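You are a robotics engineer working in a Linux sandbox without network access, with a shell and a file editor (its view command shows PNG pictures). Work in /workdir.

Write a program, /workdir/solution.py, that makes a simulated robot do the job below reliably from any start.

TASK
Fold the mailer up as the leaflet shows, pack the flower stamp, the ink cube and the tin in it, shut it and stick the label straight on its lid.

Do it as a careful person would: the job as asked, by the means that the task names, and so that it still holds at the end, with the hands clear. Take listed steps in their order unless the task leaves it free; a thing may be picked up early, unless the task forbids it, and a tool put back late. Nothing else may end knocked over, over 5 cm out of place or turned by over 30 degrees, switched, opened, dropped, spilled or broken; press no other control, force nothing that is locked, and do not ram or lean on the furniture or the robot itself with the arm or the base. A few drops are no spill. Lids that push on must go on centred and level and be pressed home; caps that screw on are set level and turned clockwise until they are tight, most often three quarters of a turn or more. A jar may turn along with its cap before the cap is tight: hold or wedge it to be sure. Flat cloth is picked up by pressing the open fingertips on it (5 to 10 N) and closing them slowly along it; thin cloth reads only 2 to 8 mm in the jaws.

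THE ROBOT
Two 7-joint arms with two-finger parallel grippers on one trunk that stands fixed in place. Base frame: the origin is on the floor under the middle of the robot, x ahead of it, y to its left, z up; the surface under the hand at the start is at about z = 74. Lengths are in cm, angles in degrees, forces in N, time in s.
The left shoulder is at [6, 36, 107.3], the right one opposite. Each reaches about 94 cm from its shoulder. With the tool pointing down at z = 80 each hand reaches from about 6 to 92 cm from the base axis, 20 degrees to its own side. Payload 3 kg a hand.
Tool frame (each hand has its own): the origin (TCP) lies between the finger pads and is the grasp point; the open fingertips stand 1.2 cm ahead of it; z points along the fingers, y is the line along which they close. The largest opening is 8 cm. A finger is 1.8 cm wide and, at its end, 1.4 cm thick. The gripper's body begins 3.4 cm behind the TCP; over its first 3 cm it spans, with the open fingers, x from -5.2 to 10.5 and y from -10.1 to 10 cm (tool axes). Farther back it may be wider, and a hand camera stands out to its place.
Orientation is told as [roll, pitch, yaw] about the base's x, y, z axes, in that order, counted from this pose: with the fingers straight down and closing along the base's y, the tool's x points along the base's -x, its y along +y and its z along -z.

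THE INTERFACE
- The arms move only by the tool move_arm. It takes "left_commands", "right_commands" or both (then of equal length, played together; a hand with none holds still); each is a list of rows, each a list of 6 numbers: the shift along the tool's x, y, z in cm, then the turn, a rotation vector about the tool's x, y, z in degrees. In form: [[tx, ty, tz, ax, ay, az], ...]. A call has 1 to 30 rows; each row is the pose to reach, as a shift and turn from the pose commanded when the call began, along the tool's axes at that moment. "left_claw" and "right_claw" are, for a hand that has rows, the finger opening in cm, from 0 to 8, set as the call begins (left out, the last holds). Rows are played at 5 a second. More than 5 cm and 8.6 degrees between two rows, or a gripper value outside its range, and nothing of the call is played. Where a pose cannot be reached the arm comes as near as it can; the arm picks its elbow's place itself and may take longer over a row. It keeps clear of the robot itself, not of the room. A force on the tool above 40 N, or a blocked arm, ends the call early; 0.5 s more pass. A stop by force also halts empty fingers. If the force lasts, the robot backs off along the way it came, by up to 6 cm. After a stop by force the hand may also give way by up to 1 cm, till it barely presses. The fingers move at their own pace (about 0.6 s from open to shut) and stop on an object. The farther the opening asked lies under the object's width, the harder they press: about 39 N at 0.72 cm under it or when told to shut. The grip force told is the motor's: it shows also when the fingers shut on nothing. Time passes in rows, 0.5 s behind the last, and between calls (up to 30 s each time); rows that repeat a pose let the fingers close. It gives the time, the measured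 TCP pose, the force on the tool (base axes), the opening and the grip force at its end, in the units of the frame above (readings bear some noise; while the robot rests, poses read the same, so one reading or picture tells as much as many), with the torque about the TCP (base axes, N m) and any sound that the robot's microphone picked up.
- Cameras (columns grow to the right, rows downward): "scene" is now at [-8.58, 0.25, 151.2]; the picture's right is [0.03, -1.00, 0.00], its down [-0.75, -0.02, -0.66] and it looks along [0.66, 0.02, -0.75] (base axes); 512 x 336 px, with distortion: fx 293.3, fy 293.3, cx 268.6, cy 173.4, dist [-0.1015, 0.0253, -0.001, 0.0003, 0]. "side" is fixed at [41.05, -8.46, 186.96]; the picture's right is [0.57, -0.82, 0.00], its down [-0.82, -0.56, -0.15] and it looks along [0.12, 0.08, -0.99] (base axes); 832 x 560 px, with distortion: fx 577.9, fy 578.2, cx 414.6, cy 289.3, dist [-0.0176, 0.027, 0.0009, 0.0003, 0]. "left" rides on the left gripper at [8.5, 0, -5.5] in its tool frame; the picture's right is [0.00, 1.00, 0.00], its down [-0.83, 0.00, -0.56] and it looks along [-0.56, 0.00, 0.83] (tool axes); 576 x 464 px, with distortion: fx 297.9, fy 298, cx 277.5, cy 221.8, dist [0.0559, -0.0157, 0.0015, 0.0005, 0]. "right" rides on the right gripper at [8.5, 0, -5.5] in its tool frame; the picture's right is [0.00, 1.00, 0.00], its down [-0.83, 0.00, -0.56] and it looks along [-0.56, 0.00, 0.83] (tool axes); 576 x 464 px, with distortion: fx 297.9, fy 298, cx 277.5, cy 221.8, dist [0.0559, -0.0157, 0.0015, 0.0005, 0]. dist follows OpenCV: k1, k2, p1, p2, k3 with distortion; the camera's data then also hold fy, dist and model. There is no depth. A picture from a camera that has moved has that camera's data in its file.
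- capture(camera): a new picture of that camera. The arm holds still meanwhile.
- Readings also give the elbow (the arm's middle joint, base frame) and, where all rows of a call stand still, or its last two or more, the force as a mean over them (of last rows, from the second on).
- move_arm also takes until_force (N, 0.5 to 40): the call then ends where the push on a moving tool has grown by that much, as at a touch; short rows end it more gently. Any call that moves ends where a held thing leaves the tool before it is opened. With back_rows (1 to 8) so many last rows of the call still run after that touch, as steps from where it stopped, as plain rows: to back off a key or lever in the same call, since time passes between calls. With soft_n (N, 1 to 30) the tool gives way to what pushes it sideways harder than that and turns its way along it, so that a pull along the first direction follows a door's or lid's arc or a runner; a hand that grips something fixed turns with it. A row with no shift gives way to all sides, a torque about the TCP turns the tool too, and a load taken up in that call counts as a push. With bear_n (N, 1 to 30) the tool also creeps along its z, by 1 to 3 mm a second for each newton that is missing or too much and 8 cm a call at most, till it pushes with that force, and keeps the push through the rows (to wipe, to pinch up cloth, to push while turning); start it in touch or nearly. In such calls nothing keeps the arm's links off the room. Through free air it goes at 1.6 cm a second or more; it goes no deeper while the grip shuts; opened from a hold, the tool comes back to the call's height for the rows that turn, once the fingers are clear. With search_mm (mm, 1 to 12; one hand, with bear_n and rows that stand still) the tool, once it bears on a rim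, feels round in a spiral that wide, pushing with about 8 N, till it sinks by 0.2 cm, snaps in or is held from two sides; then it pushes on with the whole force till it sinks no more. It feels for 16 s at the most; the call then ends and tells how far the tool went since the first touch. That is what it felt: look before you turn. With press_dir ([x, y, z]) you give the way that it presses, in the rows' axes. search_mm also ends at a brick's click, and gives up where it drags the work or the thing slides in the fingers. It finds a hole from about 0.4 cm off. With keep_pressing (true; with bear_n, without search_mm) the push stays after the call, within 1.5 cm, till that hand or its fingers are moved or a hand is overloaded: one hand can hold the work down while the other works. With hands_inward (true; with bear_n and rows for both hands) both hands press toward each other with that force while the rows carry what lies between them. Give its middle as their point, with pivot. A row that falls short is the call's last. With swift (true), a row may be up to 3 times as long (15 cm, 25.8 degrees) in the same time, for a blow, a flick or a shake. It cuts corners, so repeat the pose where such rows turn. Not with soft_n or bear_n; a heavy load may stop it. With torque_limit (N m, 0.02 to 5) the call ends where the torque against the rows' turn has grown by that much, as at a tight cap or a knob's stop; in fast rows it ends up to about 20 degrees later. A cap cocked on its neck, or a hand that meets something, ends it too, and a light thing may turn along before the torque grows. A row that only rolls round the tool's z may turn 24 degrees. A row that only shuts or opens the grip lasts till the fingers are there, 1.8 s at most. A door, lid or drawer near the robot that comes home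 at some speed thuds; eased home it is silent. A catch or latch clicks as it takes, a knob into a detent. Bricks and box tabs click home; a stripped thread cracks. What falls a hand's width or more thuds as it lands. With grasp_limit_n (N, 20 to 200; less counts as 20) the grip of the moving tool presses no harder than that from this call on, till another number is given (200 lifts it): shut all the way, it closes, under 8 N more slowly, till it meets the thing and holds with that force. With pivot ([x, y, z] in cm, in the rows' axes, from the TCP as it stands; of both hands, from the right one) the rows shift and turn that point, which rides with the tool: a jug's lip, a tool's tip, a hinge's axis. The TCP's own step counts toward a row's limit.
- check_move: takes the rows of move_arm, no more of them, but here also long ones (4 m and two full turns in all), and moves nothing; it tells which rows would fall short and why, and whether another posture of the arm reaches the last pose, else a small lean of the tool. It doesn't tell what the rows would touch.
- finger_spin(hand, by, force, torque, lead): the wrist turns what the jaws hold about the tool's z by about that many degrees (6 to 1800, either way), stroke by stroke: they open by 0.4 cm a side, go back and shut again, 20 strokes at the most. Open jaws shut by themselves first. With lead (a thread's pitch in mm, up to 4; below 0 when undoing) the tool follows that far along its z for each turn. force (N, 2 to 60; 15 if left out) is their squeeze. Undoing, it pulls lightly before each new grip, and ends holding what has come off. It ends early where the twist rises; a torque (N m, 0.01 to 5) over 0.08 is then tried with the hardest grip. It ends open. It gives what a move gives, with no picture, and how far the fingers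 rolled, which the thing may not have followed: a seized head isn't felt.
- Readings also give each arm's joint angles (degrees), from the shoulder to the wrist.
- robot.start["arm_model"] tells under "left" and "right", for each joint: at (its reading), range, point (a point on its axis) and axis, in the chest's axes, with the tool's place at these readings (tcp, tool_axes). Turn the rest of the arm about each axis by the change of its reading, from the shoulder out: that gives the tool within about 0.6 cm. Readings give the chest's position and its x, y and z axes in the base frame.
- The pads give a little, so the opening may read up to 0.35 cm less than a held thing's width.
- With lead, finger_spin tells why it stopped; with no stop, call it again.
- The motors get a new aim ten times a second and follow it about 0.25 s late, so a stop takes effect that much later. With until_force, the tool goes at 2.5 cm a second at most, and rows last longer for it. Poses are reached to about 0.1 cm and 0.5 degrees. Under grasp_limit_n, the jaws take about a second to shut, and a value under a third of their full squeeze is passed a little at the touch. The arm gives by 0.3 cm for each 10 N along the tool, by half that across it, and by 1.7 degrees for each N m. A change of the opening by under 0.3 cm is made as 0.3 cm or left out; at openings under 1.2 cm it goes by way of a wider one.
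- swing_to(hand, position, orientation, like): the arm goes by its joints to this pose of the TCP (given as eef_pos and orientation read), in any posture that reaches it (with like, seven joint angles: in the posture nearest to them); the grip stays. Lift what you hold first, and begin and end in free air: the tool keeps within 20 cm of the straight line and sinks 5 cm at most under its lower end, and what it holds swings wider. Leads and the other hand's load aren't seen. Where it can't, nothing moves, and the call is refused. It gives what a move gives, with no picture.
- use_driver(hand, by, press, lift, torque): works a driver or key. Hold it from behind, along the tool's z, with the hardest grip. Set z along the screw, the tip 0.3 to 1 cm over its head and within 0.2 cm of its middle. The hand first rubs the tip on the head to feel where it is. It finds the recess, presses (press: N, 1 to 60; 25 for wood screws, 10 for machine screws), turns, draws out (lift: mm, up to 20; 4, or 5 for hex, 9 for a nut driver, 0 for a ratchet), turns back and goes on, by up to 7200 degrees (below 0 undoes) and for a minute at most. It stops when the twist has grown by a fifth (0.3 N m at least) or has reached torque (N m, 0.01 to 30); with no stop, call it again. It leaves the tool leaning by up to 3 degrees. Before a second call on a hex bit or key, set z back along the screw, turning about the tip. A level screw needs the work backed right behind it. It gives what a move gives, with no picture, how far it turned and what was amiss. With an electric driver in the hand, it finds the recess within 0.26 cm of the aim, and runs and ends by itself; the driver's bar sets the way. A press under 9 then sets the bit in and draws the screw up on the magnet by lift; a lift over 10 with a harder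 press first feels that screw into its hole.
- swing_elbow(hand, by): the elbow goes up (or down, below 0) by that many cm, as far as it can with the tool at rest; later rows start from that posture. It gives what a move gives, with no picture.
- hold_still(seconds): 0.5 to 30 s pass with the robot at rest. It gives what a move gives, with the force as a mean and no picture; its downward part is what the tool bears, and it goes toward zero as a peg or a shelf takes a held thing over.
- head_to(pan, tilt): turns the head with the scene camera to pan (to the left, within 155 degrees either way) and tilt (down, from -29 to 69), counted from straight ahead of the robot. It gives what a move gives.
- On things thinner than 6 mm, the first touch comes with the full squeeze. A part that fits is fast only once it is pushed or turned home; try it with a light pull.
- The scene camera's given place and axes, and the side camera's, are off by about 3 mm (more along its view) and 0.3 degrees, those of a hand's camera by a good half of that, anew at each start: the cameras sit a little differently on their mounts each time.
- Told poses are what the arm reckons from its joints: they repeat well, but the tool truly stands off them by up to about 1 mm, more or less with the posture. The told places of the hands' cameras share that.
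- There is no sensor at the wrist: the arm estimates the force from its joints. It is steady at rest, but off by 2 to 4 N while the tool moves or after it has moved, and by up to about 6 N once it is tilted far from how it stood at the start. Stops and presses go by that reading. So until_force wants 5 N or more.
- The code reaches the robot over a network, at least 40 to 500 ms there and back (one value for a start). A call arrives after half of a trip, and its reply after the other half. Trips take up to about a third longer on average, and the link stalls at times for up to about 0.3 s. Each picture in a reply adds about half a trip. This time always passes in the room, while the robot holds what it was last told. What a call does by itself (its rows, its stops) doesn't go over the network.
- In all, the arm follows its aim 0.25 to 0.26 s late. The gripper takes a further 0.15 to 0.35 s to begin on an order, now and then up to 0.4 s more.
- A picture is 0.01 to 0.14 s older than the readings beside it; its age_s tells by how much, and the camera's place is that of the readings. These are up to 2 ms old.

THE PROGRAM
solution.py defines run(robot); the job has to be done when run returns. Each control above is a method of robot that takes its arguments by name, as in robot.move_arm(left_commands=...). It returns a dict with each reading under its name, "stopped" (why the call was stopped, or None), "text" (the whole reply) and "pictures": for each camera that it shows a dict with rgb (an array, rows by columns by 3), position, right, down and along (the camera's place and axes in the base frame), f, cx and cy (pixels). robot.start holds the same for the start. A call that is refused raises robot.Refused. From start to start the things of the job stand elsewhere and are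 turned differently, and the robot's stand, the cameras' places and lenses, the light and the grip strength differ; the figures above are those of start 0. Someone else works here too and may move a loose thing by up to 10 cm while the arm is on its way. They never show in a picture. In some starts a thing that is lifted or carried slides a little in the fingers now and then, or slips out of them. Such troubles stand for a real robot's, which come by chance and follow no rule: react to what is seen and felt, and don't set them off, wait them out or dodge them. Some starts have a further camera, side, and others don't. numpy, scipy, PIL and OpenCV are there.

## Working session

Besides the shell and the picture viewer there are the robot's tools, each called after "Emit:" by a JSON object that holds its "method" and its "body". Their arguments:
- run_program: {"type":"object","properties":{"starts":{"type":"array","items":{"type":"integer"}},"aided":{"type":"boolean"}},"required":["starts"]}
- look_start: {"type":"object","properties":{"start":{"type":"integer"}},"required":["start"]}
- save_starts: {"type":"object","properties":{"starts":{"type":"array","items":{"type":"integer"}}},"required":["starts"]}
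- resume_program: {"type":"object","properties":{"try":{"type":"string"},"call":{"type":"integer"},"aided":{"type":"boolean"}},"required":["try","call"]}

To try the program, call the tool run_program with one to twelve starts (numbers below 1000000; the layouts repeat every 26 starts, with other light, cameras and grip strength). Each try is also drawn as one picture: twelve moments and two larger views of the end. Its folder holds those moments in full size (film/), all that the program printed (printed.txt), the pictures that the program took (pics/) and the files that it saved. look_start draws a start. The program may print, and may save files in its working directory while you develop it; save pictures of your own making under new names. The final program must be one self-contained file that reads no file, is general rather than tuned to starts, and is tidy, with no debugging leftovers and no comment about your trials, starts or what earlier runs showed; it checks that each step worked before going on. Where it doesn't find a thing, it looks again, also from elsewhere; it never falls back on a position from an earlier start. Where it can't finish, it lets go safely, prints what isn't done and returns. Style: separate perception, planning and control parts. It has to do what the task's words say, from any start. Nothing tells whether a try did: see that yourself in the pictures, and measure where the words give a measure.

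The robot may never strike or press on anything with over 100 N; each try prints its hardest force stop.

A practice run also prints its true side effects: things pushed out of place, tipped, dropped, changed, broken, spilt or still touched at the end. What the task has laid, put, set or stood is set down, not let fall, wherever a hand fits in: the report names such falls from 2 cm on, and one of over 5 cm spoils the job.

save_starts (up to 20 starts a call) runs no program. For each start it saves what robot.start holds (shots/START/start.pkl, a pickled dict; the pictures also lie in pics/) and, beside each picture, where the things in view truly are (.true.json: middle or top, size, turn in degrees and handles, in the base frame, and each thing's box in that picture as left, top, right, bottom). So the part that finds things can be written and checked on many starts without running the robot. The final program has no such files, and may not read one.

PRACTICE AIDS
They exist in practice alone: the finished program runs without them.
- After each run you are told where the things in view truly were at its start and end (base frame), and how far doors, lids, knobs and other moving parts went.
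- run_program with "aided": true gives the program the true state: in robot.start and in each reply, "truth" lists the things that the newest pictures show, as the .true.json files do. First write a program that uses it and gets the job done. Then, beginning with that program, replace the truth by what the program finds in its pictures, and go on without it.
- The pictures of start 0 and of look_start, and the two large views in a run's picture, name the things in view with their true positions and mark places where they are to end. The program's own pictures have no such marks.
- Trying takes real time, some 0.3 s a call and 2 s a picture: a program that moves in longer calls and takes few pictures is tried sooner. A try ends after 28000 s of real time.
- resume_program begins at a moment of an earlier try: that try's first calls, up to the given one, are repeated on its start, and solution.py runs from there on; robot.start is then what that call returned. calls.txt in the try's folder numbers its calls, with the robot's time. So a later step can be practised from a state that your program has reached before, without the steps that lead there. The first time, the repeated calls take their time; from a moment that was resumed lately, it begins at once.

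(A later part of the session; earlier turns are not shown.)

```bash
cd /workdir; sed -n 1,450p src/e_job.py
```

```text
# ---------------------------------------------------------------------------
# Control: the steps of the job
# ---------------------------------------------------------------------------

HOLD = 21.0                 # the force that holds the work down
SPREAD = 60.0               # degrees by which the elbows are swung outward for most steps
FREE_AIR = 10.0             # the height from which an arm may be swung by its joints
CREASE_TIME = 6.0           # a fold sets while it is held


class Job(Dev):
    """Poses given to go() are in the blank's frame, which `box` places on the table."""

    def __init__(self, robot):
        self.arms = Arms(robot)
        self.correction = Pose()                # of the scene camera's pose
        self.room = self.board = self.label = None
        self.box, self.angles = None, {}        # the mailer's pose and folds

    # --- Moving

    def go(self, hand, *poses, **options):
        return self.arms.go(hand, *[self.box @ pose for pose in poses], **options)

    def go_both(self, ways, claws=None):
        self.arms.move({hand: [self.box @ pose for pose in way] for hand, way in ways.items()}, claws)

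    def here(self, hand):
        return self.box.inverse() @ self.arms.aim[hand]

    def aside(self, hand, like=None):
        return waiting_pose(self.box, hand, like or self.here(hand))

    def swing_aside(self, hand, like=None):
        pose = self.box @ self.aside(hand, like)
        if not self.arms.swing(hand, pose, self.arms.limbs[hand].posture(pose, SPREAD)):
            raise Trouble(f'the {hand} arm could not be swung aside')

    def go_aside(self, hand, *poses, like=None, **options):
        """Goes through these poses to the hand's place aside. An arm that winds itself up in free air goes on by its joints."""
        try:
            self.go(hand, *poses, self.aside(hand, like), **options)
        except Trouble:
            if self.here(hand).p[2] < FREE_AIR:
                raise
            print('   UNWIND')  #DEV
            self.swing_aside(hand, like)

    def from_aside(self, hand, *poses, spread=SPREAD, **options):
        """Goes through these poses by way of the hand's place aside, where it turns as the last of them is."""
        self.go_aside(hand, like=poses[-1], **options)
        self.arms.set_elbow(hand, spread)
        self.go(hand, *poses, **options)

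    def let_go(self, hand):
        self.arms.lift_off(hand)
        self.go_aside(hand, self.here(hand).shifted(10 * Z))

    def draw_back(self):
        """Lets go of any card in the jaws and takes both hands aside, the one that holds the work down last."""
        for hand in sorted(OUTWARD, key=lambda hand: hand in self.arms.pressing):
            if CARD / 2 < self.arms.opening(hand) < 1.2:
                self.arms.grip(hand, 3, grasp_limit_n=200)
            if self.here(hand).p[2] < 20:
                with suppress(Trouble):         # the way up may be barred
                    self.arms.lift_off(hand)
                    self.arms.shift(hand, 10 * Z)
                self.go_aside(hand)

    def persist(self, failure, attempt, worked, tries=3):
        """Makes attempts till a check shows that one has worked."""
        for _ in range(tries):
            try:
                attempt()
            except Trouble:
                self.report()  #DEV
                self.draw_back()
            if worked():
                return
            print('   RETRY', failure)  #DEV
        raise Trouble(failure)

    # --- Looking

    def view(self, camera):
        picture = self.arms.picture(camera)
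        self.keep(camera)  #DEV
        return View(picture, self.correction if camera == 'scene' else Pose())

    def seek(self, name, find):
        """Looks for a thing with the scene camera, turning the head if need be."""
        for head in (None, (15, 50), (-15, 50), (0, 54)):
            if head:
                self.arms.turn_head(*head)
            found = find(self.view('scene'))
            if found:
                return found
        raise Trouble(f'the {name} was not found')

    def refit(self, cameras, guesses=({},)):
        """Reads the mailer's pose anew, with the back wall's lean and the folds that are guessed at. Returns the mismatch."""
        if self.mock(): return self.angles.update(guesses[0]) or 0  #DEV
        free = sorted({*guesses[0], *({'back'} & {*self.angles})})
        self.box, self.angles, mismatch = track_mailer([self.view(camera) for camera in cameras], self.box, self.angles, free, guesses)
        self.compare(free)  #DEV
        return mismatch

    def look(self, *guesses):
        """Looks at the mailer with the scene camera and, if that doesn't show it well, with all cameras."""
        before = self.box, self.angles
        if self.refit(['scene'], guesses or [{}]) > POOR_FIT:
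            self.box, self.angles = before
            self.look_round(*guesses)

    def look_round(self, *guesses):
        self.draw_back()
        self.arms.move(side_views(self.box), {hand: 8 for hand in OUTWARD})
        self.refit(['scene', *OUTWARD], guesses or [{}])

    def seen_folded(self, name, least, expected, failed):
        self.look({name: expected}, {name: failed})
        return self.angles[name] > least

    def survey(self):
        """Finds everything on the table, and sets the scene camera right by what the hand cameras see."""
        arms, apart = self.arms, {hand: [tool((55, 40 * sign, 110), sign * Y)] for hand, sign in OUTWARD.items()}
        arms.move(apart)
        if self.mock(): return self.pretend()  #DEV
        blank = self.seek('blank', find_flat_blank)
        arms.move(side_views(blank))
        self.box = fit_mailer([self.view(hand) for hand in OUTWARD], blank, {}).box
        self.compare()  #DEV
        self.correction = fit_camera(self.view('scene'), self.box)
        arms.move(apart)
        self.board, self.label = self.seek('board', find_board), self.seek('label', find_fed_label)
        self.room = Room(*find_table_span(self.view('scene')), self.board, self.label)

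    def see_board(self):
        if self.mock(): return self.room.set_board(self.board)  #DEV
        self.board = find_board(self.view('scene')) or self.board
        self.room.set_board(self.board)

    # --- Making room

    def clear_board(self):
        """Slides the board aside a little where it lies on the blank or leaves too little room."""
        arms, shift = self.arms, self.room.make_room(self.box)
        if not shift.any():
            return
        on_board = board_hold(self.board)
        on_blank = self.box @ tool((4, 0, CARD + 1), self.box.R.T @ -Y, at=(0, 0, TIP))
        arms.move({'left': [on_board.shifted(14 * Z), on_board.shifted(2 * Z)],
                   'right': [on_blank.shifted(14 * Z), on_blank]}, {'left': 6, 'right': 5})
        with suppress(Trouble):
            arms.press_down('right', 20)
            if not arms.go('left', on_board, step=0.5, until_force=9):
                arms.touch_down('left')
                arms.bear('left', 9, 4)
                arms.shift('left', shift, step=0.4, bear_n=9)
                self.board = self.board.shifted(shift)
        self.trace(f'board slid {shift}', 'left')  #DEV
        self.draw_back()
        self.look()
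        self.see_board()

    # --- Holding the work

    def hold_flap(self, hand):
        """Holds the blank by the flat side flap on the hand's side."""
        if hand not in self.arms.pressing:
            hold = flap_hold(hand)
            self.from_aside(hand, hold.shifted(12 * Z), hold, claw=5.5)
            self.arms.press_down(hand, HOLD)

    def hold_wall(self, hand):
        """Holds the box by pressing on the top of a finished side wall."""
        if hand not in self.arms.pressing:
            hold = wall_hold(hand)
            self.from_aside(hand, off_wall(hand), hold, claw=0)
            self.arms.press_down(hand, HOLD)
            self.trace('wall held', hand)  #DEV

    def leave_wall(self, hand):
        if hand in self.arms.pressing:
            self.arms.lift_off(hand)
            self.go_aside(hand, off_wall(hand))

    def hold_against(self, worker):
        """The other hand holds the work while this one folds its side. The left side is folded first."""
        self.hold_flap('right') if worker == 'left' else self.hold_wall('left')

    def slide_box(self, hand, goal):
        """Draws the box to a new place by a finished side wall."""
        grip = wall_finger(hand, WIDTH - 0.235, 4.6, across=0)
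        outside = grip.shifted(vec(SIDE[hand] * 10, -2, 9))
        self.from_aside(hand, outside, grip.shifted(6 * Z), grip, claw=4)
        self.go(hand, grip, grip, grip, claw=0)
        self.trace('wall taken', hand)  #DEV
        if self.arms.opening(hand) < CARD:
            raise Trouble('the side wall is not in the jaws')
        self.arms.go(hand, goal @ grip.shifted(0.1 * Z), goal @ grip, step=2, swing=4)
        self.box = goal
        self.go(hand, grip, grip, grip, claw=4)
        self.go_aside(hand, grip.shifted(6 * Z), outside)
        self.trace('slid', hand)  #DEV

    def move_box(self, hand, goal):
        def arrived():
            self.look()
            return self.box.near(goal, 2, 5)

        if not self.box.near(goal, 1.5, 4):
            self.persist('the box could not be moved', lambda: self.slide_box(hand, goal), arrived)

    # --- Lifting a flat panel

    def feel_edge(self, hand, on_edge, length, inward, force):
        """Slides a fingertip along the table against a flat panel's edge till it pushes with that force.
        Returns how far the aim then lies beyond the edge, and its height."""
        arms = self.arms
        touched = arms.touch_down(hand)         # there is no table beside an edge that overhangs it
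        floor = self.here(hand).p[2] - TIP if touched else -0.1
        height, out = floor + 0.05, length + 0.5
        self.go(hand, on_edge(length + 0.8, floor + 0.3), on_edge(length + 0.6, floor + 0.1), *[on_edge(out, height)] * 2)
        idle, push = arms.force(hand), 0
        while push < force:
            told = (self.box.inverse() @ arms.pose(hand)).p[2] - TIP
            height += np.clip(floor + 0.03 - told, -0.04, 0.04) + (0.03 if (arms.force(hand) - idle)[2] > 4 else 0)
            out -= 0.25 if push < 3.5 else 0.15
            if out < length - 1.5:
                raise Trouble("a panel's edge was not felt")
            self.go(hand, *[on_edge(out, height)] * 2, step=0.1)
            push = (idle - arms.force(hand)) @ self.box.R @ inward
            if self.mock(): push = (length - out) * 30  #DEV
            else: print(f'   squeeze {length - out:.2f} h{height - floor:.2f} z{(self.box.inverse() @ arms.pose(hand)).p[2] - TIP - floor:.2f} P{push:.0f} Z{(arms.force(hand) - idle)[2]:.0f}')  #DEV
        self.trace(f'edge beyond {length - out - 0.35:.2f} floor {height:.2f}', hand)  #DEV
        return length - out - 0.35, height

    def lift_edge(self, hand, up, behind, over):
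        """Lifts a panel by the edge that the fingertip clings to, as a fingernail would, then folds it from behind."""
        self.go(hand, *up)
        self.trace('64', hand)  #DEV
        self.go(hand, *behind, step=1.5)
        self.trace('behind', hand)  #DEV
        self.go(hand, *over, step=1.5)

    # --- The front and back walls

    def lift_front(self, force):
        arms, (worker, hold, on_edge) = self.arms, front_lift(self.box)
        holder, start = OTHER[worker], on_edge(FRONT + 0.8, 1.0)
        self.trace('to front')  #DEV
        self.go_both({worker: [self.aside(worker, start)], holder: [self.aside(holder, hold)]}, {worker: 0, holder: 0})
        arms.set_elbow(worker, SPREAD)
        arms.set_elbow(holder, SPREAD)
        self.go_both({worker: [start.shifted(vec(0, 1, 7)), start], holder: [hold.shifted(12 * Z), hold]})
        arms.press_down(holder, HOLD)
        self.lift_edge(worker, *edge_ways(on_edge, FRONT, *self.feel_edge(worker, on_edge, FRONT, Y, force), 104))
        arms.wait(3)
        self.trace('front over', worker)  #DEV
        self.go_aside(worker, self.here(worker).shifted(-6 * Y), start.shifted(7 * Z), like=start, step=3)
        self.let_go(holder)

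    def raise_front(self):
        forces = iter((8, 7, 10, 7, 9))
        self.persist('the front wall did not rise', lambda: self.lift_front(next(forces)),
                     lambda: self.seen_folded('front', 40, 55, 10), tries=5)

    def take_front(self, lean):
        """Closes the jaws round the front wall where it leans, which draws the blank under the hand.
        Returns the grip, with the blank lying on the table."""
        grip, ahead = front_grip(lean), -3.7 / np.tan(np.radians(max(self.angles['front'], 40))) * Y
        over = grip.shifted(ahead)
        drawn = min((ahead, ahead / 2, 0 * ahead), key=lambda end: sum(self.room.crowding(self.box @ Pose(v)) for v in (end, end - ahead)))
        low, high = grip.shifted(drawn).backed(-0.7), grip.shifted(drawn + 0.7 * Z)
        self.from_aside('right', over.backed(9), over.backed(4), claw=6)
        self.go('right', over.backed(-0.7), low, step=2)
        self.go('right', *[low] * 4, grip.shifted(drawn), high, high, high, claw=0)
        self.box = self.box @ Pose(drawn)
        self.trace('pinched', 'right')  #DEV
        if self.arms.opening('right') < CARD / 2:
            raise Trouble('the front wall is not in the jaws')
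        self.arms.touch_down('right', 1.8)
        return Pose((*grip.p[:2], self.here('right').p[2]), grip.R)

    def leave_front(self, grip):
        self.go('right', *[grip.shifted(-d * Y) for d in (0, 0.3, 0.7, 1.0, 1.0)], claw=7)
        clear = grip.shifted(-Y).backed(5)
        self.go_aside('right', clear, clear.shifted(vec(3, 0, 5)))
        self.box = self.box @ Pose(0.7 * Y)

    def draw_blank(self, grip, goal):
        frames = [goal] if self.box.near(goal, 5, 8) else self.room.way(self.box, goal)
        self.arms.go('right', *[frame @ grip.shifted(0.4 * Z) for frame in frames], goal @ grip, step=2.5, swing=6)
        self.box = goal
        self.trace('placed', 'right')  #DEV

    def place_blank(self):
        """Draws the blank to the first work place by its front wall."""
        goal = self.room.places()[0]

        def attempt():
            self.trace('to pinch')  #DEV
            grip = self.take_front(0)
            self.draw_blank(grip, goal)
            self.leave_front(grip)

        def arrived():
            self.look({'front': 55})
            return self.box.near(goal, 4, 10)

        self.persist('the blank could not be drawn into place', attempt, arrived)
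        self.see_board()

    def crease_back(self):
        """Carries the base up and over the back wall, which the other hand holds down."""
        arms, grip, hold = self.arms, self.take_front(18), back_hold()
        self.draw_blank(grip, self.room.places()[0])
        self.from_aside('left', hold.shifted(14 * Z), hold, claw=0)
        arms.press_down('left', 12)
        self.trace('pressed')  #DEV
        way = [carried_base(grip, angle) for angle in steps(0, 114, 7)]
        self.go('right', *way, step=2.5)
        arms.wait(CREASE_TIME)
        self.trace('over', 'right')  #DEV
        self.go('right', *way[-2:-6:-1], step=2.5)
        arms.lift_off('left')
        self.go_aside('left', hold.shifted(vec(-2, 2, 3)), hold.shifted(vec(-18, 3, 14)))
        self.trace('unpressed')  #DEV
        self.go('right', *way[-6::-1], grip.shifted(0.5 * Z), step=2.5)
        self.trace('down')  #DEV
        self.leave_front(grip.shifted(0.5 * Z))

    def raise_back(self):
        def risen():
            self.look({'front': 42, 'back': 50}, {'front': 52, 'back': 5})
            return self.angles['back'] > 35

        self.persist('the back wall did not rise', self.crease_back, risen)

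    def overfold_front(self):
        """Folds the front wall so far that it springs back to upright."""
        self.hold_flap('left')
        start, away = front_push(25, 0).shifted(-0.7 * Y), front_push(100, 8).shifted(-2 * Y)
        self.trace('to deep front')  #DEV
        self.from_aside('right', righted(start.shifted(5 * Z), 1), start, claw=0)
        self.go('right', *[front_push(a, 0) for a in steps(25, 75, 9)], step=1.5)
        self.go('right', *[front_push(75, opening) for opening in (2, 5, 8, 8)], claw=8)
        self.go('right', *[front_push(a, 8) for a in steps(75, 146, 9)], step=1.5)
        self.arms.wait(CREASE_TIME)
        self.trace('deep front', 'right')  #DEV
        self.go('right', *[front_push(a, 8) for a in steps(146, 100, 12)], away, righted(away.shifted(5 * Z), 1), step=2.5)
        self.go_aside('right', like=behind_tuck(34), claw=0)

    def overfold_back(self):
        self.hold_flap('left')
        start, free = behind_tuck(34).shifted(Y), behind_tuck(55)
        self.trace('to deep back')  #DEV
        self.from_aside('right', self.aside('right', start).shifted(4 * Z), start.shifted(vec(8, -2, 15)), start.shifted(12 * Z), start, claw=0)
        self.go('right', *[behind_tuck(a) for a in steps(34, 85, 6)], step=3)
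        self.go('right', back_push(84), step=2)
        self.trace('B88', 'right')  #DEV
        self.go('right', *[back_push(a) for a in steps(88, 148, 7.5)], step=1.2)
        self.arms.wait(CREASE_TIME)
        self.trace('deep back', 'right')  #DEV
        self.go('right', *[back_push(a) for a in steps(148, 88, 10)], back_push(88).shifted(1.5 * Y), step=1.5)
        self.go_aside('right', behind_tuck(80).shifted(1.5 * Y), free, free.shifted(vec(2, 0, 11)), free.shifted(vec(20, -5, 12)))
        self.let_go('left')
        self.trace('away')  #DEV

    def stand_walls(self):
        self.persist('the front wall does not stand', self.overfold_front, lambda: self.seen_folded('front', 60, 85, 45))
        self.angles['front'] = 85
        self.persist('the back wall does not stand', self.overfold_back, lambda: self.seen_folded('back', 72, 85, 52))

    # --- The ears

    def crease_ear(self, hand, wall):
        self.trace(f'at {wall} ear', hand)  #DEV
        self.go(hand, *[ear_push(hand, wall, a) for a in (*steps(-16, 60, 7), *steps(60, 153, 11))], step=1.5)
        self.arms.wait(CREASE_TIME)
        self.trace(f'deep {wall} ear', hand)  #DEV
        self.go(hand, *[ear_push(hand, wall, a) for a in steps(153, 66, 14)], step=1.5)
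        self.trace(f'{wall} ear back', hand)  #DEV

    def crease_ears(self, hand):
        s, back, front = SIDE[hand], ear_push(hand, 'back', -16), ear_push(hand, 'front', -16)
        self.hold_against(hand)
        self.from_aside(hand, back.shifted(vec(s * 4, -1, 11)), back.shifted(vec(s * 3, 0, 4)), claw=EAR_OPENING)
        self.go(hand, back, step=2)
        self.crease_ear(hand, 'back')
        self.go_aside(hand, *[righted(self.here(hand).shifted(vec(s * x, y, z)), share)
                              for x, y, z, share in ((2, -1, 5, 0), (2, -6, 8, 0.5), (10, -6, 14, 1))], like=front)
        self.from_aside(hand, front.shifted(vec(s * 8, 0, 11)), front.shifted(8 * Z), front, spread=0)
        self.crease_ear(hand, 'front')
        self.go_aside(hand, self.here(hand).shifted(vec(0, -1, 7)), self.here(hand).shifted(vec(s * 14, -3, 13)))
        if hand == 'left':
            self.right_walls(hand)
        self.trace('ears done')  #DEV

    def right_walls(self, hand):
        """Pushes the back and front walls upright again, as long as no side wall holds them."""
        out, start = SIDE[hand] * X, behind_wing(hand, 62)
        self.from_aside(hand, start.shifted(5 * out + vec(0, -3, 2)), start.shifted(4 * out), start, claw=8)
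        self.go(hand, *[behind_wing(hand, a) for a in (80, 93, 93, 93)], step=1.2)
        self.go(hand, behind_wing(hand, 80), behind_wing(hand, 80).shifted(5 * out), step=2)
        self.go(hand, before_front(hand, 3.5, 9), before_front(hand, 3.5), claw=EAR_OPENING)
        self.go(hand, *[before_front(hand, -0.1)] * 3, before_front(hand, 1.5), step=1.2)
        self.go_aside(hand, before_front(hand, 1.5, 9), before_front(hand, -2, 14).shifted(14 * out))

    def fold_ears(self, hand):
        ears = f'{hand} front ear', f'{hand} back ear'

        def folded():
            self.look(dict.fromkeys(ears, 90), dict.fromkeys(ears, 20))
            return min(self.angles[ear] for ear in ears) > 50

        self.persist(f'the {hand} ears are not folded in', lambda: self.crease_ears(hand), folded)

    # --- The side walls

    def lift_flap(self, hand, force):
        """Lifts a side flap's inner wall off the table and creases it. The feel of its edge tells the box's place best."""
        s = SIDE[hand]

        def on_edge(out, height):
            return wall_finger(hand, FLAP_EDGE - FLAP + out, height)

        start = on_edge(FLAP + 0.8, 1.0)
        self.from_aside(hand, start.shifted(12 * Z), start, claw=0)
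        ways = edge_ways(on_edge, FLAP, *self.feel_edge(hand, on_edge, FLAP, -s * X, force), 128)
        error = (self.box.inverse() @ self.arms.pose(hand)).p[0] - on_edge(FLAP - 0.23, 0).p[0]
        if getattr(self, 'provoke', 0): self.provoke = 0; self.go(hand, on_edge(FLAP - 1.6, self.here(hand).p[2] - TIP), step=0.1); self.trace('provoked', hand); ways = (ways[0][3:], *ways[1:])  #DEV
        self.lift_edge(hand, *ways)
        self.arms.wait(1.5)
        self.trace(f'over, felt {error:.2f}', hand)  #DEV
        over = self.here(hand)
        self.go(hand, over.shifted(vec(s * 3, 0, 0.5)), over.shifted(vec(s * 5, 0, 4.5)), step=2.5)
        self.box = self.box @ Pose(np.clip(error, -0.5, 0.5) * X)
        self.trace('inner up', hand)  #DEV

    def pinch_inner_wall(self, hand, *way):
        if self.go(hand, *way, step=2, until_force=12):
            raise Trouble('the inner wall is not where it should be')
        self.go(hand, *[way[-1]] * 4, claw=0, grasp_limit_n=20)
        self.trace('pinched', hand)  #DEV
        if self.arms.opening(hand) < CARD / 2:
            raise Trouble('the inner wall is not in the jaws')
```

```bash
cd /workdir; sed -n 450,889p src/e_job.py
```

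```text
            raise Trouble('the inner wall is not in the jaws')

    def draw_side_up(self, hand, depth):
        """Draws the outer wall up by the inner wall, which is pinched that deep."""
        self.go(hand, *[inner_grip(hand, a, depth) for a in (*steps(4, 30, 4), *steps(30, 88, 6))])
        self.arms.wait(2)
        self.trace('88', hand)  #DEV
        if self.arms.opening(hand) < CARD / 2:
            raise Trouble('the inner wall slipped out of the jaws')
        self.go(hand, *[inner_grip(hand, 88, depth)] * 3, claw=4.8, grasp_limit_n=200)
        self.go(hand, wall_finger(hand, 6.5, 14, 4.8), wall_finger(hand, 13.5, 13.5, 4.8, 20), step=2.5)
        self.trace('free', hand)  #DEV

    def raise_by_inner_wall(self, hand):
        grip = inner_grip(hand, 4, PINCH)
        over = grip.shifted(SIDE[hand] * 1.2 * X)
        self.go(hand, over.backed(4.5), over.backed(4.5), claw=7)
        self.pinch_inner_wall(hand, over, grip)
        self.draw_side_up(hand, PINCH)

    def raise_buckled_side(self, hand):
        """The inner wall has bent the wrong way and sticks out level. It is pinched from the side and bent upright."""
        first, *way = unbending_way(hand)
        self.from_aside(hand, righted(first.backed(5).shifted(6 * Z), 0.5), first.backed(5), claw=8)
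        self.pinch_inner_wall(hand, first)
        self.go(hand, *way, step=1)
        self.arms.wait(3)
        self.trace('unbent', hand)  #DEV
        self.draw_side_up(hand, DEEP_PINCH)

    def raise_side(self, hand):
        outer, inner, forces = f'{hand} outer', f'{hand} inner', iter((7, 5.5, 9, 7, 11))

        def attempt():
            self.hold_against(hand)
            bend = self.angles.get(inner, 0)
            if bend < -25:
                self.raise_buckled_side(hand)
            else:
                self.lift_flap(hand, next(forces)) if bend < 40 else self.go_aside(hand, like=inner_grip(hand, 4, PINCH))
                self.raise_by_inner_wall(hand)
            self.angles.update({outer: 50, inner: 52})

        def stands():
            return self.angles.get(outer, 0) > 30 and self.angles[inner] > 25

        def risen():
            if not stands():
                self.look(*[{outer: a, inner: b} for a, b in ((0, 5), (0, 66), (45, 55), (55, -58))])
            return stands()

        self.persist(f'the {hand} side did not rise', attempt, risen, tries=5)

    def roll_side(self, hand):
        """One finger holds the outer wall up, the other folds the inner wall down; then they squeeze both."""
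        self.hold_against(hand)
        self.arms.set_elbow(hand, SPREAD)
        self.go(hand, behind_side(hand, 20, 9, 5.0, 40), behind_side(hand, 17, 3.9, 5.0, 40), claw=5.0, step=3, grasp_limit_n=200)
        self.go(hand, side_push(hand, 45), step=1)
        self.go(hand, *[side_push(hand, a) for a in steps(45, 90, 8)])
        self.trace('raised 90', hand)  #DEV
        self.go(hand, behind_side(hand, WIDTH, 5.0, 5.0), swing=4)
        self.trace('upright', hand)  #DEV
        self.go(hand, behind_side(hand, WIDTH, 3.8, 5.0), step=0.4)
        self.trace('down', hand)  #DEV
        for opening, height in ((4.0, 3.2), (3.2, 2.8), (2.4, 2.55), (1.6, 2.4), (0.9, 2.4)):
            self.go(hand, behind_side(hand, WIDTH, height, opening), claw=opening)
        self.trace('rolled', hand)  #DEV
        self.go(hand, behind_side(hand, WIDTH, 1.85, 0.9), step=0.1)

    def rock_side(self, hand, clicks):
        """With the double wall between the fingers, rocks the hand till so many clicks have been heard."""
        arms = self.arms
        arms.bear(hand, 20, 6)
        self.trace('pressed', hand)  #DEV
        for rock in (6, 8, 10):
            arms.bear(hand, 12, 6)
            for degrees, swing in ((rock, 0.4), (-rock, 1.5)):
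                pose = self.here(hand)
                self.go(hand, pose.turned(pose @ vec(0, 0, -PALM), Y, -SIDE[hand] * degrees), swing=swing, bear_n=12)
                self.trace(f'rocked {degrees}', hand)  #DEV
            arms.bear(hand, 12, 8, claw=0, grasp_limit_n=20)
            self.trace('squeezed', hand)  #DEV
            if self.mock(): arms.clicks += 2  #DEV
            if arms.clicks >= clicks:
                break
            arms.bear(hand, 12, 5, claw=0.9)
        self.go(hand, *[self.here(hand)] * 3, claw=3, grasp_limit_n=200)
        arms.lift_off(hand)
        self.go_aside(hand, self.here(hand).shifted(6 * Z), self.here(hand).shifted(vec(SIDE[hand] * 8, -3, 10)))
        self.trace('released', hand)  #DEV

    def lock_side(self, hand):
        """Rolls a raised side over its ears till both of its tabs have clicked into the base."""
        outer, top, inner, clicks = f'{hand} outer', f'{hand} top', f'{hand} inner', self.arms.clicks + 2

        def attempt():
            self.roll_side(hand)
            self.rock_side(hand, clicks)

        def locked():
            if self.arms.clicks >= clicks:
                self.angles.update({outer: 90, top: 90, inner: 90, 'front': 88})
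                return True
            self.look({outer: 60, top: 30, inner: 70}, {outer: 90, top: 90, inner: 90})
            return False

        self.persist(f'the {hand} side did not lock', attempt, locked, tries=4)

    def fold_side(self, hand):
        self.fold_ears(hand)
        self.raise_side(hand)
        self.lock_side(hand)
        self.let_go('right') if hand == 'left' else self.leave_wall('left')
        self.look()

    # --- Packing

    def see_item(self, name, near, reach):
        """The pose of a thing's top, as the left hand's camera sees it on the board or on the table."""
        if self.mock(): return self.true_item(name)  #DEV
        view = self.view('left')
        item = find_item(view, name, top_at(near, name, self.board), reach)
        item = item and find_item(view, name, top_at(item.p, name, self.board), 6)
        self.compare_item(name, item)  #DEV
        return item

    def locate(self, name, middle):
        """Looks for a thing outside the box, from over that point and then from other places round it."""
        for shift in ((0, 0), (0, -12), (-10, 6), (8, -6), (0, 12)):
            near = vec(*middle[:2] + shift, BOARD_TOP)
            self.arms.go('left', searching_pose(near, self.box))
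            self.arms.set_elbow('left', SPREAD - 5)
            item = self.see_item(name, near, 24)
            if item and not over_base(self.box.inverse() @ item.p):
                return item
        return None

    def has(self, name):
        return abs(self.arms.opening('left') - ITEMS[name].width) < 0.6

    def take(self, name, item):
        """Takes a thing by its top, after a last look from close by. Returns whether the jaws have it."""
        arms, clear = self.arms, 10
        for _ in range(4):
            grip = item_grip(name, item)
            arms.go('left', grip.shifted(clear * Z), grip.shifted(5 * Z), grip.shifted(3 * Z), claw=min(ITEMS[name].width + 2.6, 8))
            self.trace('hover', 'left')  #DEV
            expected, item = item, self.see_item(name, item.p, 13)
            if item is None or self.room.crowds_hand(self.box, item):
                break
            if np.linalg.norm(item.p - expected.p) < 0.8:
                grip = grip.shifted(item.p - expected.p)
                if not arms.go('left', grip.shifted(2.2 * Z), grip, step=0.5, until_force=9):
                    arms.go('left', *[grip] * 3, claw=0)
                    self.trace('gripped', 'left')  #DEV
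                    if self.has(name):
                        return True
                    arms.go('left', *[grip] * 3, claw=8)
                break
            clear = 6
            arms.shift('left', 3 * Z)
        arms.shift('left', 8 * Z)
        return False

    def set_in(self, name):
        """Sets the thing in the jaws into the box. Returns the place where it slipped out of them, if it did."""
        low, raised = in_box(name), self.here('left').shifted(3 * Z)
        over = low.shifted(vec(0, -0.8, 6.5))
        past_wing = raised.shifted(min(-25.5 - raised.p[0], 0) * X) if raised.p[1] > -3 else raised

        def carry(*poses, step):
            if self.has(name):
                self.go('left', *poses, step=step, loaded=True)

        carry(raised, past_wing, beside_box(4.5), step=3)
        self.trace('beside', 'left')  #DEV
        self.refit(['scene'])
        carry(beside_box(8.5).shifted(5 * X), Pose((over.p[0], min(over.p[1], -3.5), over.p[2]), over.R), over, step=2.5)
        carry(low.shifted(2 * Z), step=2.5)
        slipped = None if self.has(name) else self.arms.aim['left'].p
        if slipped is None:
            self.go('left', low, step=0.5, until_force=8)
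            self.go('left', *[self.here('left')] * 4, claw=self.arms.opening('left') + 1.0)
        self.trace('opened' if slipped is None else 'SLIPPED', 'left')  #DEV
        self.go('left', self.here('left').shifted(3 * Z), step=1)
        now = self.here('left')
        if now.p[0] > -20 and now.p[1] > -5:
            self.go('left', Pose((*now.p[:2], 9.5), now.R), Pose((now.p[0], -3.5, 11), over.R), step=3)
            self.go('left', beside_box(12))
        return slipped

    def pack_item(self, name):
        slipped = None
        for _ in range(6):
            self.trace('to ' + name)  #DEV
            item = self.locate(name, self.board.p if slipped is None else slipped)
            if item is None:
                if slipped is not None and over_base(self.box.inverse() @ slipped):
                    return          # it slipped over the box and lies nowhere outside it
                raise Trouble(f'the {name} was not found')
            if self.room.crowds_hand(self.box, item):
                self.go('left', self.aside('left').shifted(10 * Z))
                self.move_box('right', self.room.packing_place(self.box, item.p[None, :2]))
            if self.take(name, item):
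                slipped = self.set_in(name)
                if slipped is None:
                    return
        raise Trouble(f'the {name} could not be packed')

    # --- The lid

    def sweep_wing(self, hand):
        """Sweeps a wing of the upright lid inward from the side, far enough to spring back square."""
        s, start, end = SIDE[hand], wing_push(hand, -25), wing_push(hand, 85)
        self.hold_wall(OTHER[hand])
        self.trace('to wing', hand)  #DEV
        self.from_aside(hand, start.shifted(vec(s * 5, -2, 8)), start.shifted(s * 4 * X), start, spread=0, claw=0)
        self.go(hand, *[wing_push(hand, a) for a in steps(-25, 155, 6)], step=1.5)
        self.arms.wait(CREASE_TIME)
        self.trace('wing 155', hand)  #DEV
        self.go(hand, *[wing_push(hand, a) for a in steps(155, 85, 14)], end.shifted(s * 3 * X), step=1.5)
        self.go_aside(hand, end.shifted(vec(s * 6, -2, 7)))
        self.leave_wall(OTHER[hand])
        self.trace('wing done', hand)  #DEV

    def fold_wing(self, hand):
        wing = f'{hand} wing'

        def folded():
            self.look_round({wing: 85, 'lid': 0}, {wing: 25, 'lid': 0})
            return self.angles[wing] > 70

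        self.persist(f"the lid's {wing} is not folded in", lambda: self.sweep_wing(hand), folded)

    def fold_tuck(self):
        """Tilts the upright lid and folds its tuck flap."""
        tilt, onto_edge, crease, lower = tuck_ways('left')
        start = tilt[0]
        self.trace('to lid', 'left')  #DEV
        self.from_aside('left', start.shifted(vec(-14, -3, 5)), start.shifted(5 * Z), start, claw=0)
        self.go('left', *tilt[1:])
        self.trace('lid 27', 'left')  #DEV
        self.go('left', *onto_edge, step=0.3, swing=2)
        self.trace('on edge', 'left')  #DEV
        self.go('left', *crease, step=0.5, swing=3)
        self.trace('creased', 'left')  #DEV
        self.go('left', *lower[:5], step=0.6, swing=5)
        self.trace('lid 46', 'left')  #DEV

    def refold_tuck(self):
        """Pushes in a tuck flap that sticks out from the half shut lid, which raises the lid again."""
        start = before_tuck('left', self.angles['lid'], self.angles['tuck'])
        self.from_aside('left', start.shifted(vec(-3, 0, 7)), start, claw=0)
        self.trace('before tuck', 'left')  #DEV
        self.go('left', tuck_ways('left')[-1][4], step=0.5)
        self.trace('refolded', 'left')  #DEV

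    def lower_lid(self):
        for pose in tuck_ways('left')[-1][5:]:          # the flap follows the finger a little late
            if getattr(self, 'spoil', 0): pose = pose.shifted(-1.0 * Y)  #DEV
            self.go('left', pose, step=0.5)
            self.trace('lower', 'left')  #DEV
        self.spoil = 0  #DEV

    def press_lid(self):
        """Moves the hand that held the side wall onto the lid and presses it home, while the other lets go of the tuck flap."""
        arms, held, tucking = self.arms, self.here('right'), self.here('left')
        self.go('right', held.shifted(vec(0.3, 0, 1.1)), held.shifted(vec(2.5, 0, 1.7)), step=1)
        self.go('right', held.shifted(vec(2.5, 2, 6.7)), on_lid('right', 66).shifted(3.5 * Z), on_lid('right', 66), step=2)
        if self.go('right', on_lid('right', 74), step=0.5, until_force=15):
            raise Trouble('the tuck flap stands on the front wall')
        self.trace('on lid', 'right')  #DEV
        self.go('left', tucking.shifted(-1.5 * Y), tool(tucking.p + vec(-2, -2.7, 1), -X, (0, 8)), step=0.7)
        self.go('right', *[on_lid('right', angle) for angle in steps(74, 86, 2)])
        self.trace('lid 86', 'right')  #DEV
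        arms.bear('right', 12, 10)
        arms.hold_down('right', 12)
        self.go_aside('left', tool(self.here('left').p + vec(-3, 2, 5), -X, (0, 8)))
        self.trace('lid pressed', 'right')  #DEV
        self.let_go('right')
        self.trace('shut', 'right')  #DEV

    def shut_lid(self):
        def attempt():
            self.hold_wall('right')
            self.fold_tuck() if self.angles.get('lid', 0) < 30 else self.refold_tuck()
            self.lower_lid()
            self.press_lid()

        def shut():
            self.angles['back'] = 90
            self.look_round(*[{'lid': a, 'tuck': b} for a, b in ((90, 90), (68, 105), (45, 55), (5, 5))])
            return self.angles['lid'] > 80

        self.persist('the lid does not stay shut', attempt, shut)

    # --- The label

    def see_label(self):
        """Looks at the label on its feeder from close by."""
        for height, slant in ((14, 15), (22, 25), (18, 5)):
            self.arms.go('right', looking(self.label.p, vec(-0.5, -1, 0), height, slant))
            self.arms.set_elbow('right', 0)
            if self.mock(): return self.true_item('label')  #DEV
            label = find_label(self.view('right'), self.label)
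            self.compare_item('label', label)  #DEV
            if label:
                return label
        raise Trouble('the label was not found')

    def reach_label(self, label, grasp):
        """Brings the open jaws round the label's free end from the front. Returns whether the arm got there."""
        arms, hand, skew = self.arms, grasp.hand, grasp.skew
        if hand == 'left':
            arms.go('right', tool((50, -62, 108), -X))
            arms.set_elbow('left', 0)
        arms.grip(hand, 2.6)
        if not arms.swing(hand, label_swings(label, self.box, skew)[0], grasp.pinching):
            return False
        self.items = ['label']; self.trace('swung', hand)  #DEV
        before = label_pinch(label, skew, 2.2, -5.6), label_pinch(label, skew, 0.2, -5.1)
        try:
            arms.go(hand, *before, step=2.5)
            arms.go(hand, label_pinch(label, skew, 0.2), label_pinch(label, skew, 0.95), step=0.8)
        except Trouble:
            arms.go(hand, before[0], before[0].shifted(12 * Z))
            return False
        self.trace('at label', hand)  #DEV
        return True

    def peel_label(self, label, grasp):
        """Peels the label off its feeder and brings it over the lid. Returns whether it has left the feeder."""
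        arms, hand, over_lid = self.arms, grasp.hand, label_swings(label, self.box, grasp.skew)[1]
        arms.go(hand, *[arms.aim[hand]] * 4, claw=0)
        self.trace('pinched', hand)  #DEV
        arms.go(hand, *[label_peel(label, grasp.skew, length) for length in steps(0, 5.8, 0.38)])
        arms.shift(hand, 8 * Z, step=2)
        self.trace('peeled', hand)  #DEV
        if not (arms.swing(hand, over_lid, grasp.laying) or arms.swing(hand, over_lid, arms.joints(hand))):
            raise Trouble('the lid is out of reach')
        if self.mock(): return True  #DEV
        left_behind = find_fed_label(self.view('scene'))
        return not (left_behind and left_behind.near(label, 2, 15))

    def fetch_label(self):
        """Returns the grasp by which the label then hangs over the lid."""
        choice = 0
        for _ in range(5):
            self.go_both({hand: [self.aside(hand)] for hand in OUTWARD})
            label = self.see_label()
            grasp = label_grasps(self.arms.limbs, label, self.box)[choice]
            self.mock() or print('   grasp', grasp[:3])  #DEV
            if not self.reach_label(label, grasp):
                choice += 1
            elif self.peel_label(label, grasp):
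                return grasp
            print('   RETRY label')  #DEV
            self.swing_aside(grasp.hand, like=tool(Z, -Y))
        raise Trouble('the label could not be taken off its feeder')

    def lay_label(self, grasp):
        """Lays the label on the lid from its far end on. The other hand pins it while the first lets go, then presses it on."""
        arms, hand, skew, other = self.arms, grasp.hand, grasp.skew, OTHER[grasp.hand]
        s, pin = SIDE[other], label_pin(other)
        low = THICK * np.sin(np.radians(LABEL_LEAN)) + 0.25 + 0.01 * abs(skew)
        self.go(hand, label_laid(skew, 6).shifted(Z), step=2)
        self.trace('over lid', hand)  #DEV
        self.go(hand, *[label_laid(skew, height) for height in steps(6, low, 0.28)])
        self.trace('laid', hand)  #DEV
        self.from_aside(other, pin.shifted(vec(s * 12, 3, 6)), pin, claw=0)
        arms.press_down(other, 8)
        self.trace('pinned', other)  #DEV
        free = label_laid(skew, low).shifted(0.45 * Z)
        self.go(hand, free, free, free, claw=1.2)
        self.go(hand, free.shifted(-3.5 * Y), step=0.4)
        self.trace('drawn', hand)  #DEV
        self.go(hand, free.shifted(vec(0, -4.5, 3.5)), free.shifted(vec(-s * 3, -3, 7)))
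        self.swing_aside(hand, like=tool(Z, -Y))
        arms.lift_off(other)
        for y in (2.7, 0, -2.7):
            dab = tool((LABEL_X, y, LID_TOP + 1), -Y, at=(0, 0, TIP))
            self.go(other, dab.shifted(1.5 * Z), dab, claw=2)
            arms.touch_down(other, 1.8)
            arms.bear(other, 10, 4)
            self.trace('dabbed', other)  #DEV
            arms.lift_off(other)

    def check_label(self, hand):
        place = self.box @ Pose((LABEL_X, 0, LID_TOP))
        for height in (12, 20):
            self.go(hand, looking(vec(LABEL_X, 0, LID_TOP), -Y, height, 22), claw=8)
            if self.mock(): return  #DEV
            label = find_label(self.view(hand), place)
            self.compare_item('label', label); self.trace('stuck', hand); print('   label at', label and ((place.inverse() @ label).p, (place.inverse() @ label).yaw))  #DEV
            if label and label.near(place, 2, 8):
                return
        raise Trouble('the label is not seen straight on the lid')

    # --- The whole job

    def fold_mailer(self):
        self.survey()
        self.clear_board()
        self.raise_front()
        self.place_blank()
        self.raise_back()
        self.stand_walls()
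        self.fold_side('left')
        self.move_box('left', self.room.places()[1])
        self.fold_side('right')

    def pack(self):
        self.move_box('right', self.room.packing_place(self.box, self.room.items))
        self.items = list(ITEMS)  #DEV
        for name in ITEMS:
            self.pack_item(name)
        self.items = 0  #DEV
        self.go_aside('left')
        self.look()

    def shut(self):
        self.move_box('right', self.room.places()[1])
        self.fold_wing('right')
        self.fold_wing('left')
        self.shut_lid()

    def stick_label(self):
        grasp = self.fetch_label()
        self.lay_label(grasp)
        self.check_label(OTHER[grasp.hand])

    def give_up(self):
        """Sets down what the left hand may carry, and takes both hands off the work."""
        arms = self.arms
        if any(self.has(name) for name in ITEMS) and arms.gripping('left'):
            arms.shift('left', (TABLE + 1.9 - arms.aim['left'].p[2]) * Z, step=0.5, until_force=8)
            arms.grip('left', arms.opening('left') + 1.5)
        if self.box is not None:
            self.draw_back()
```

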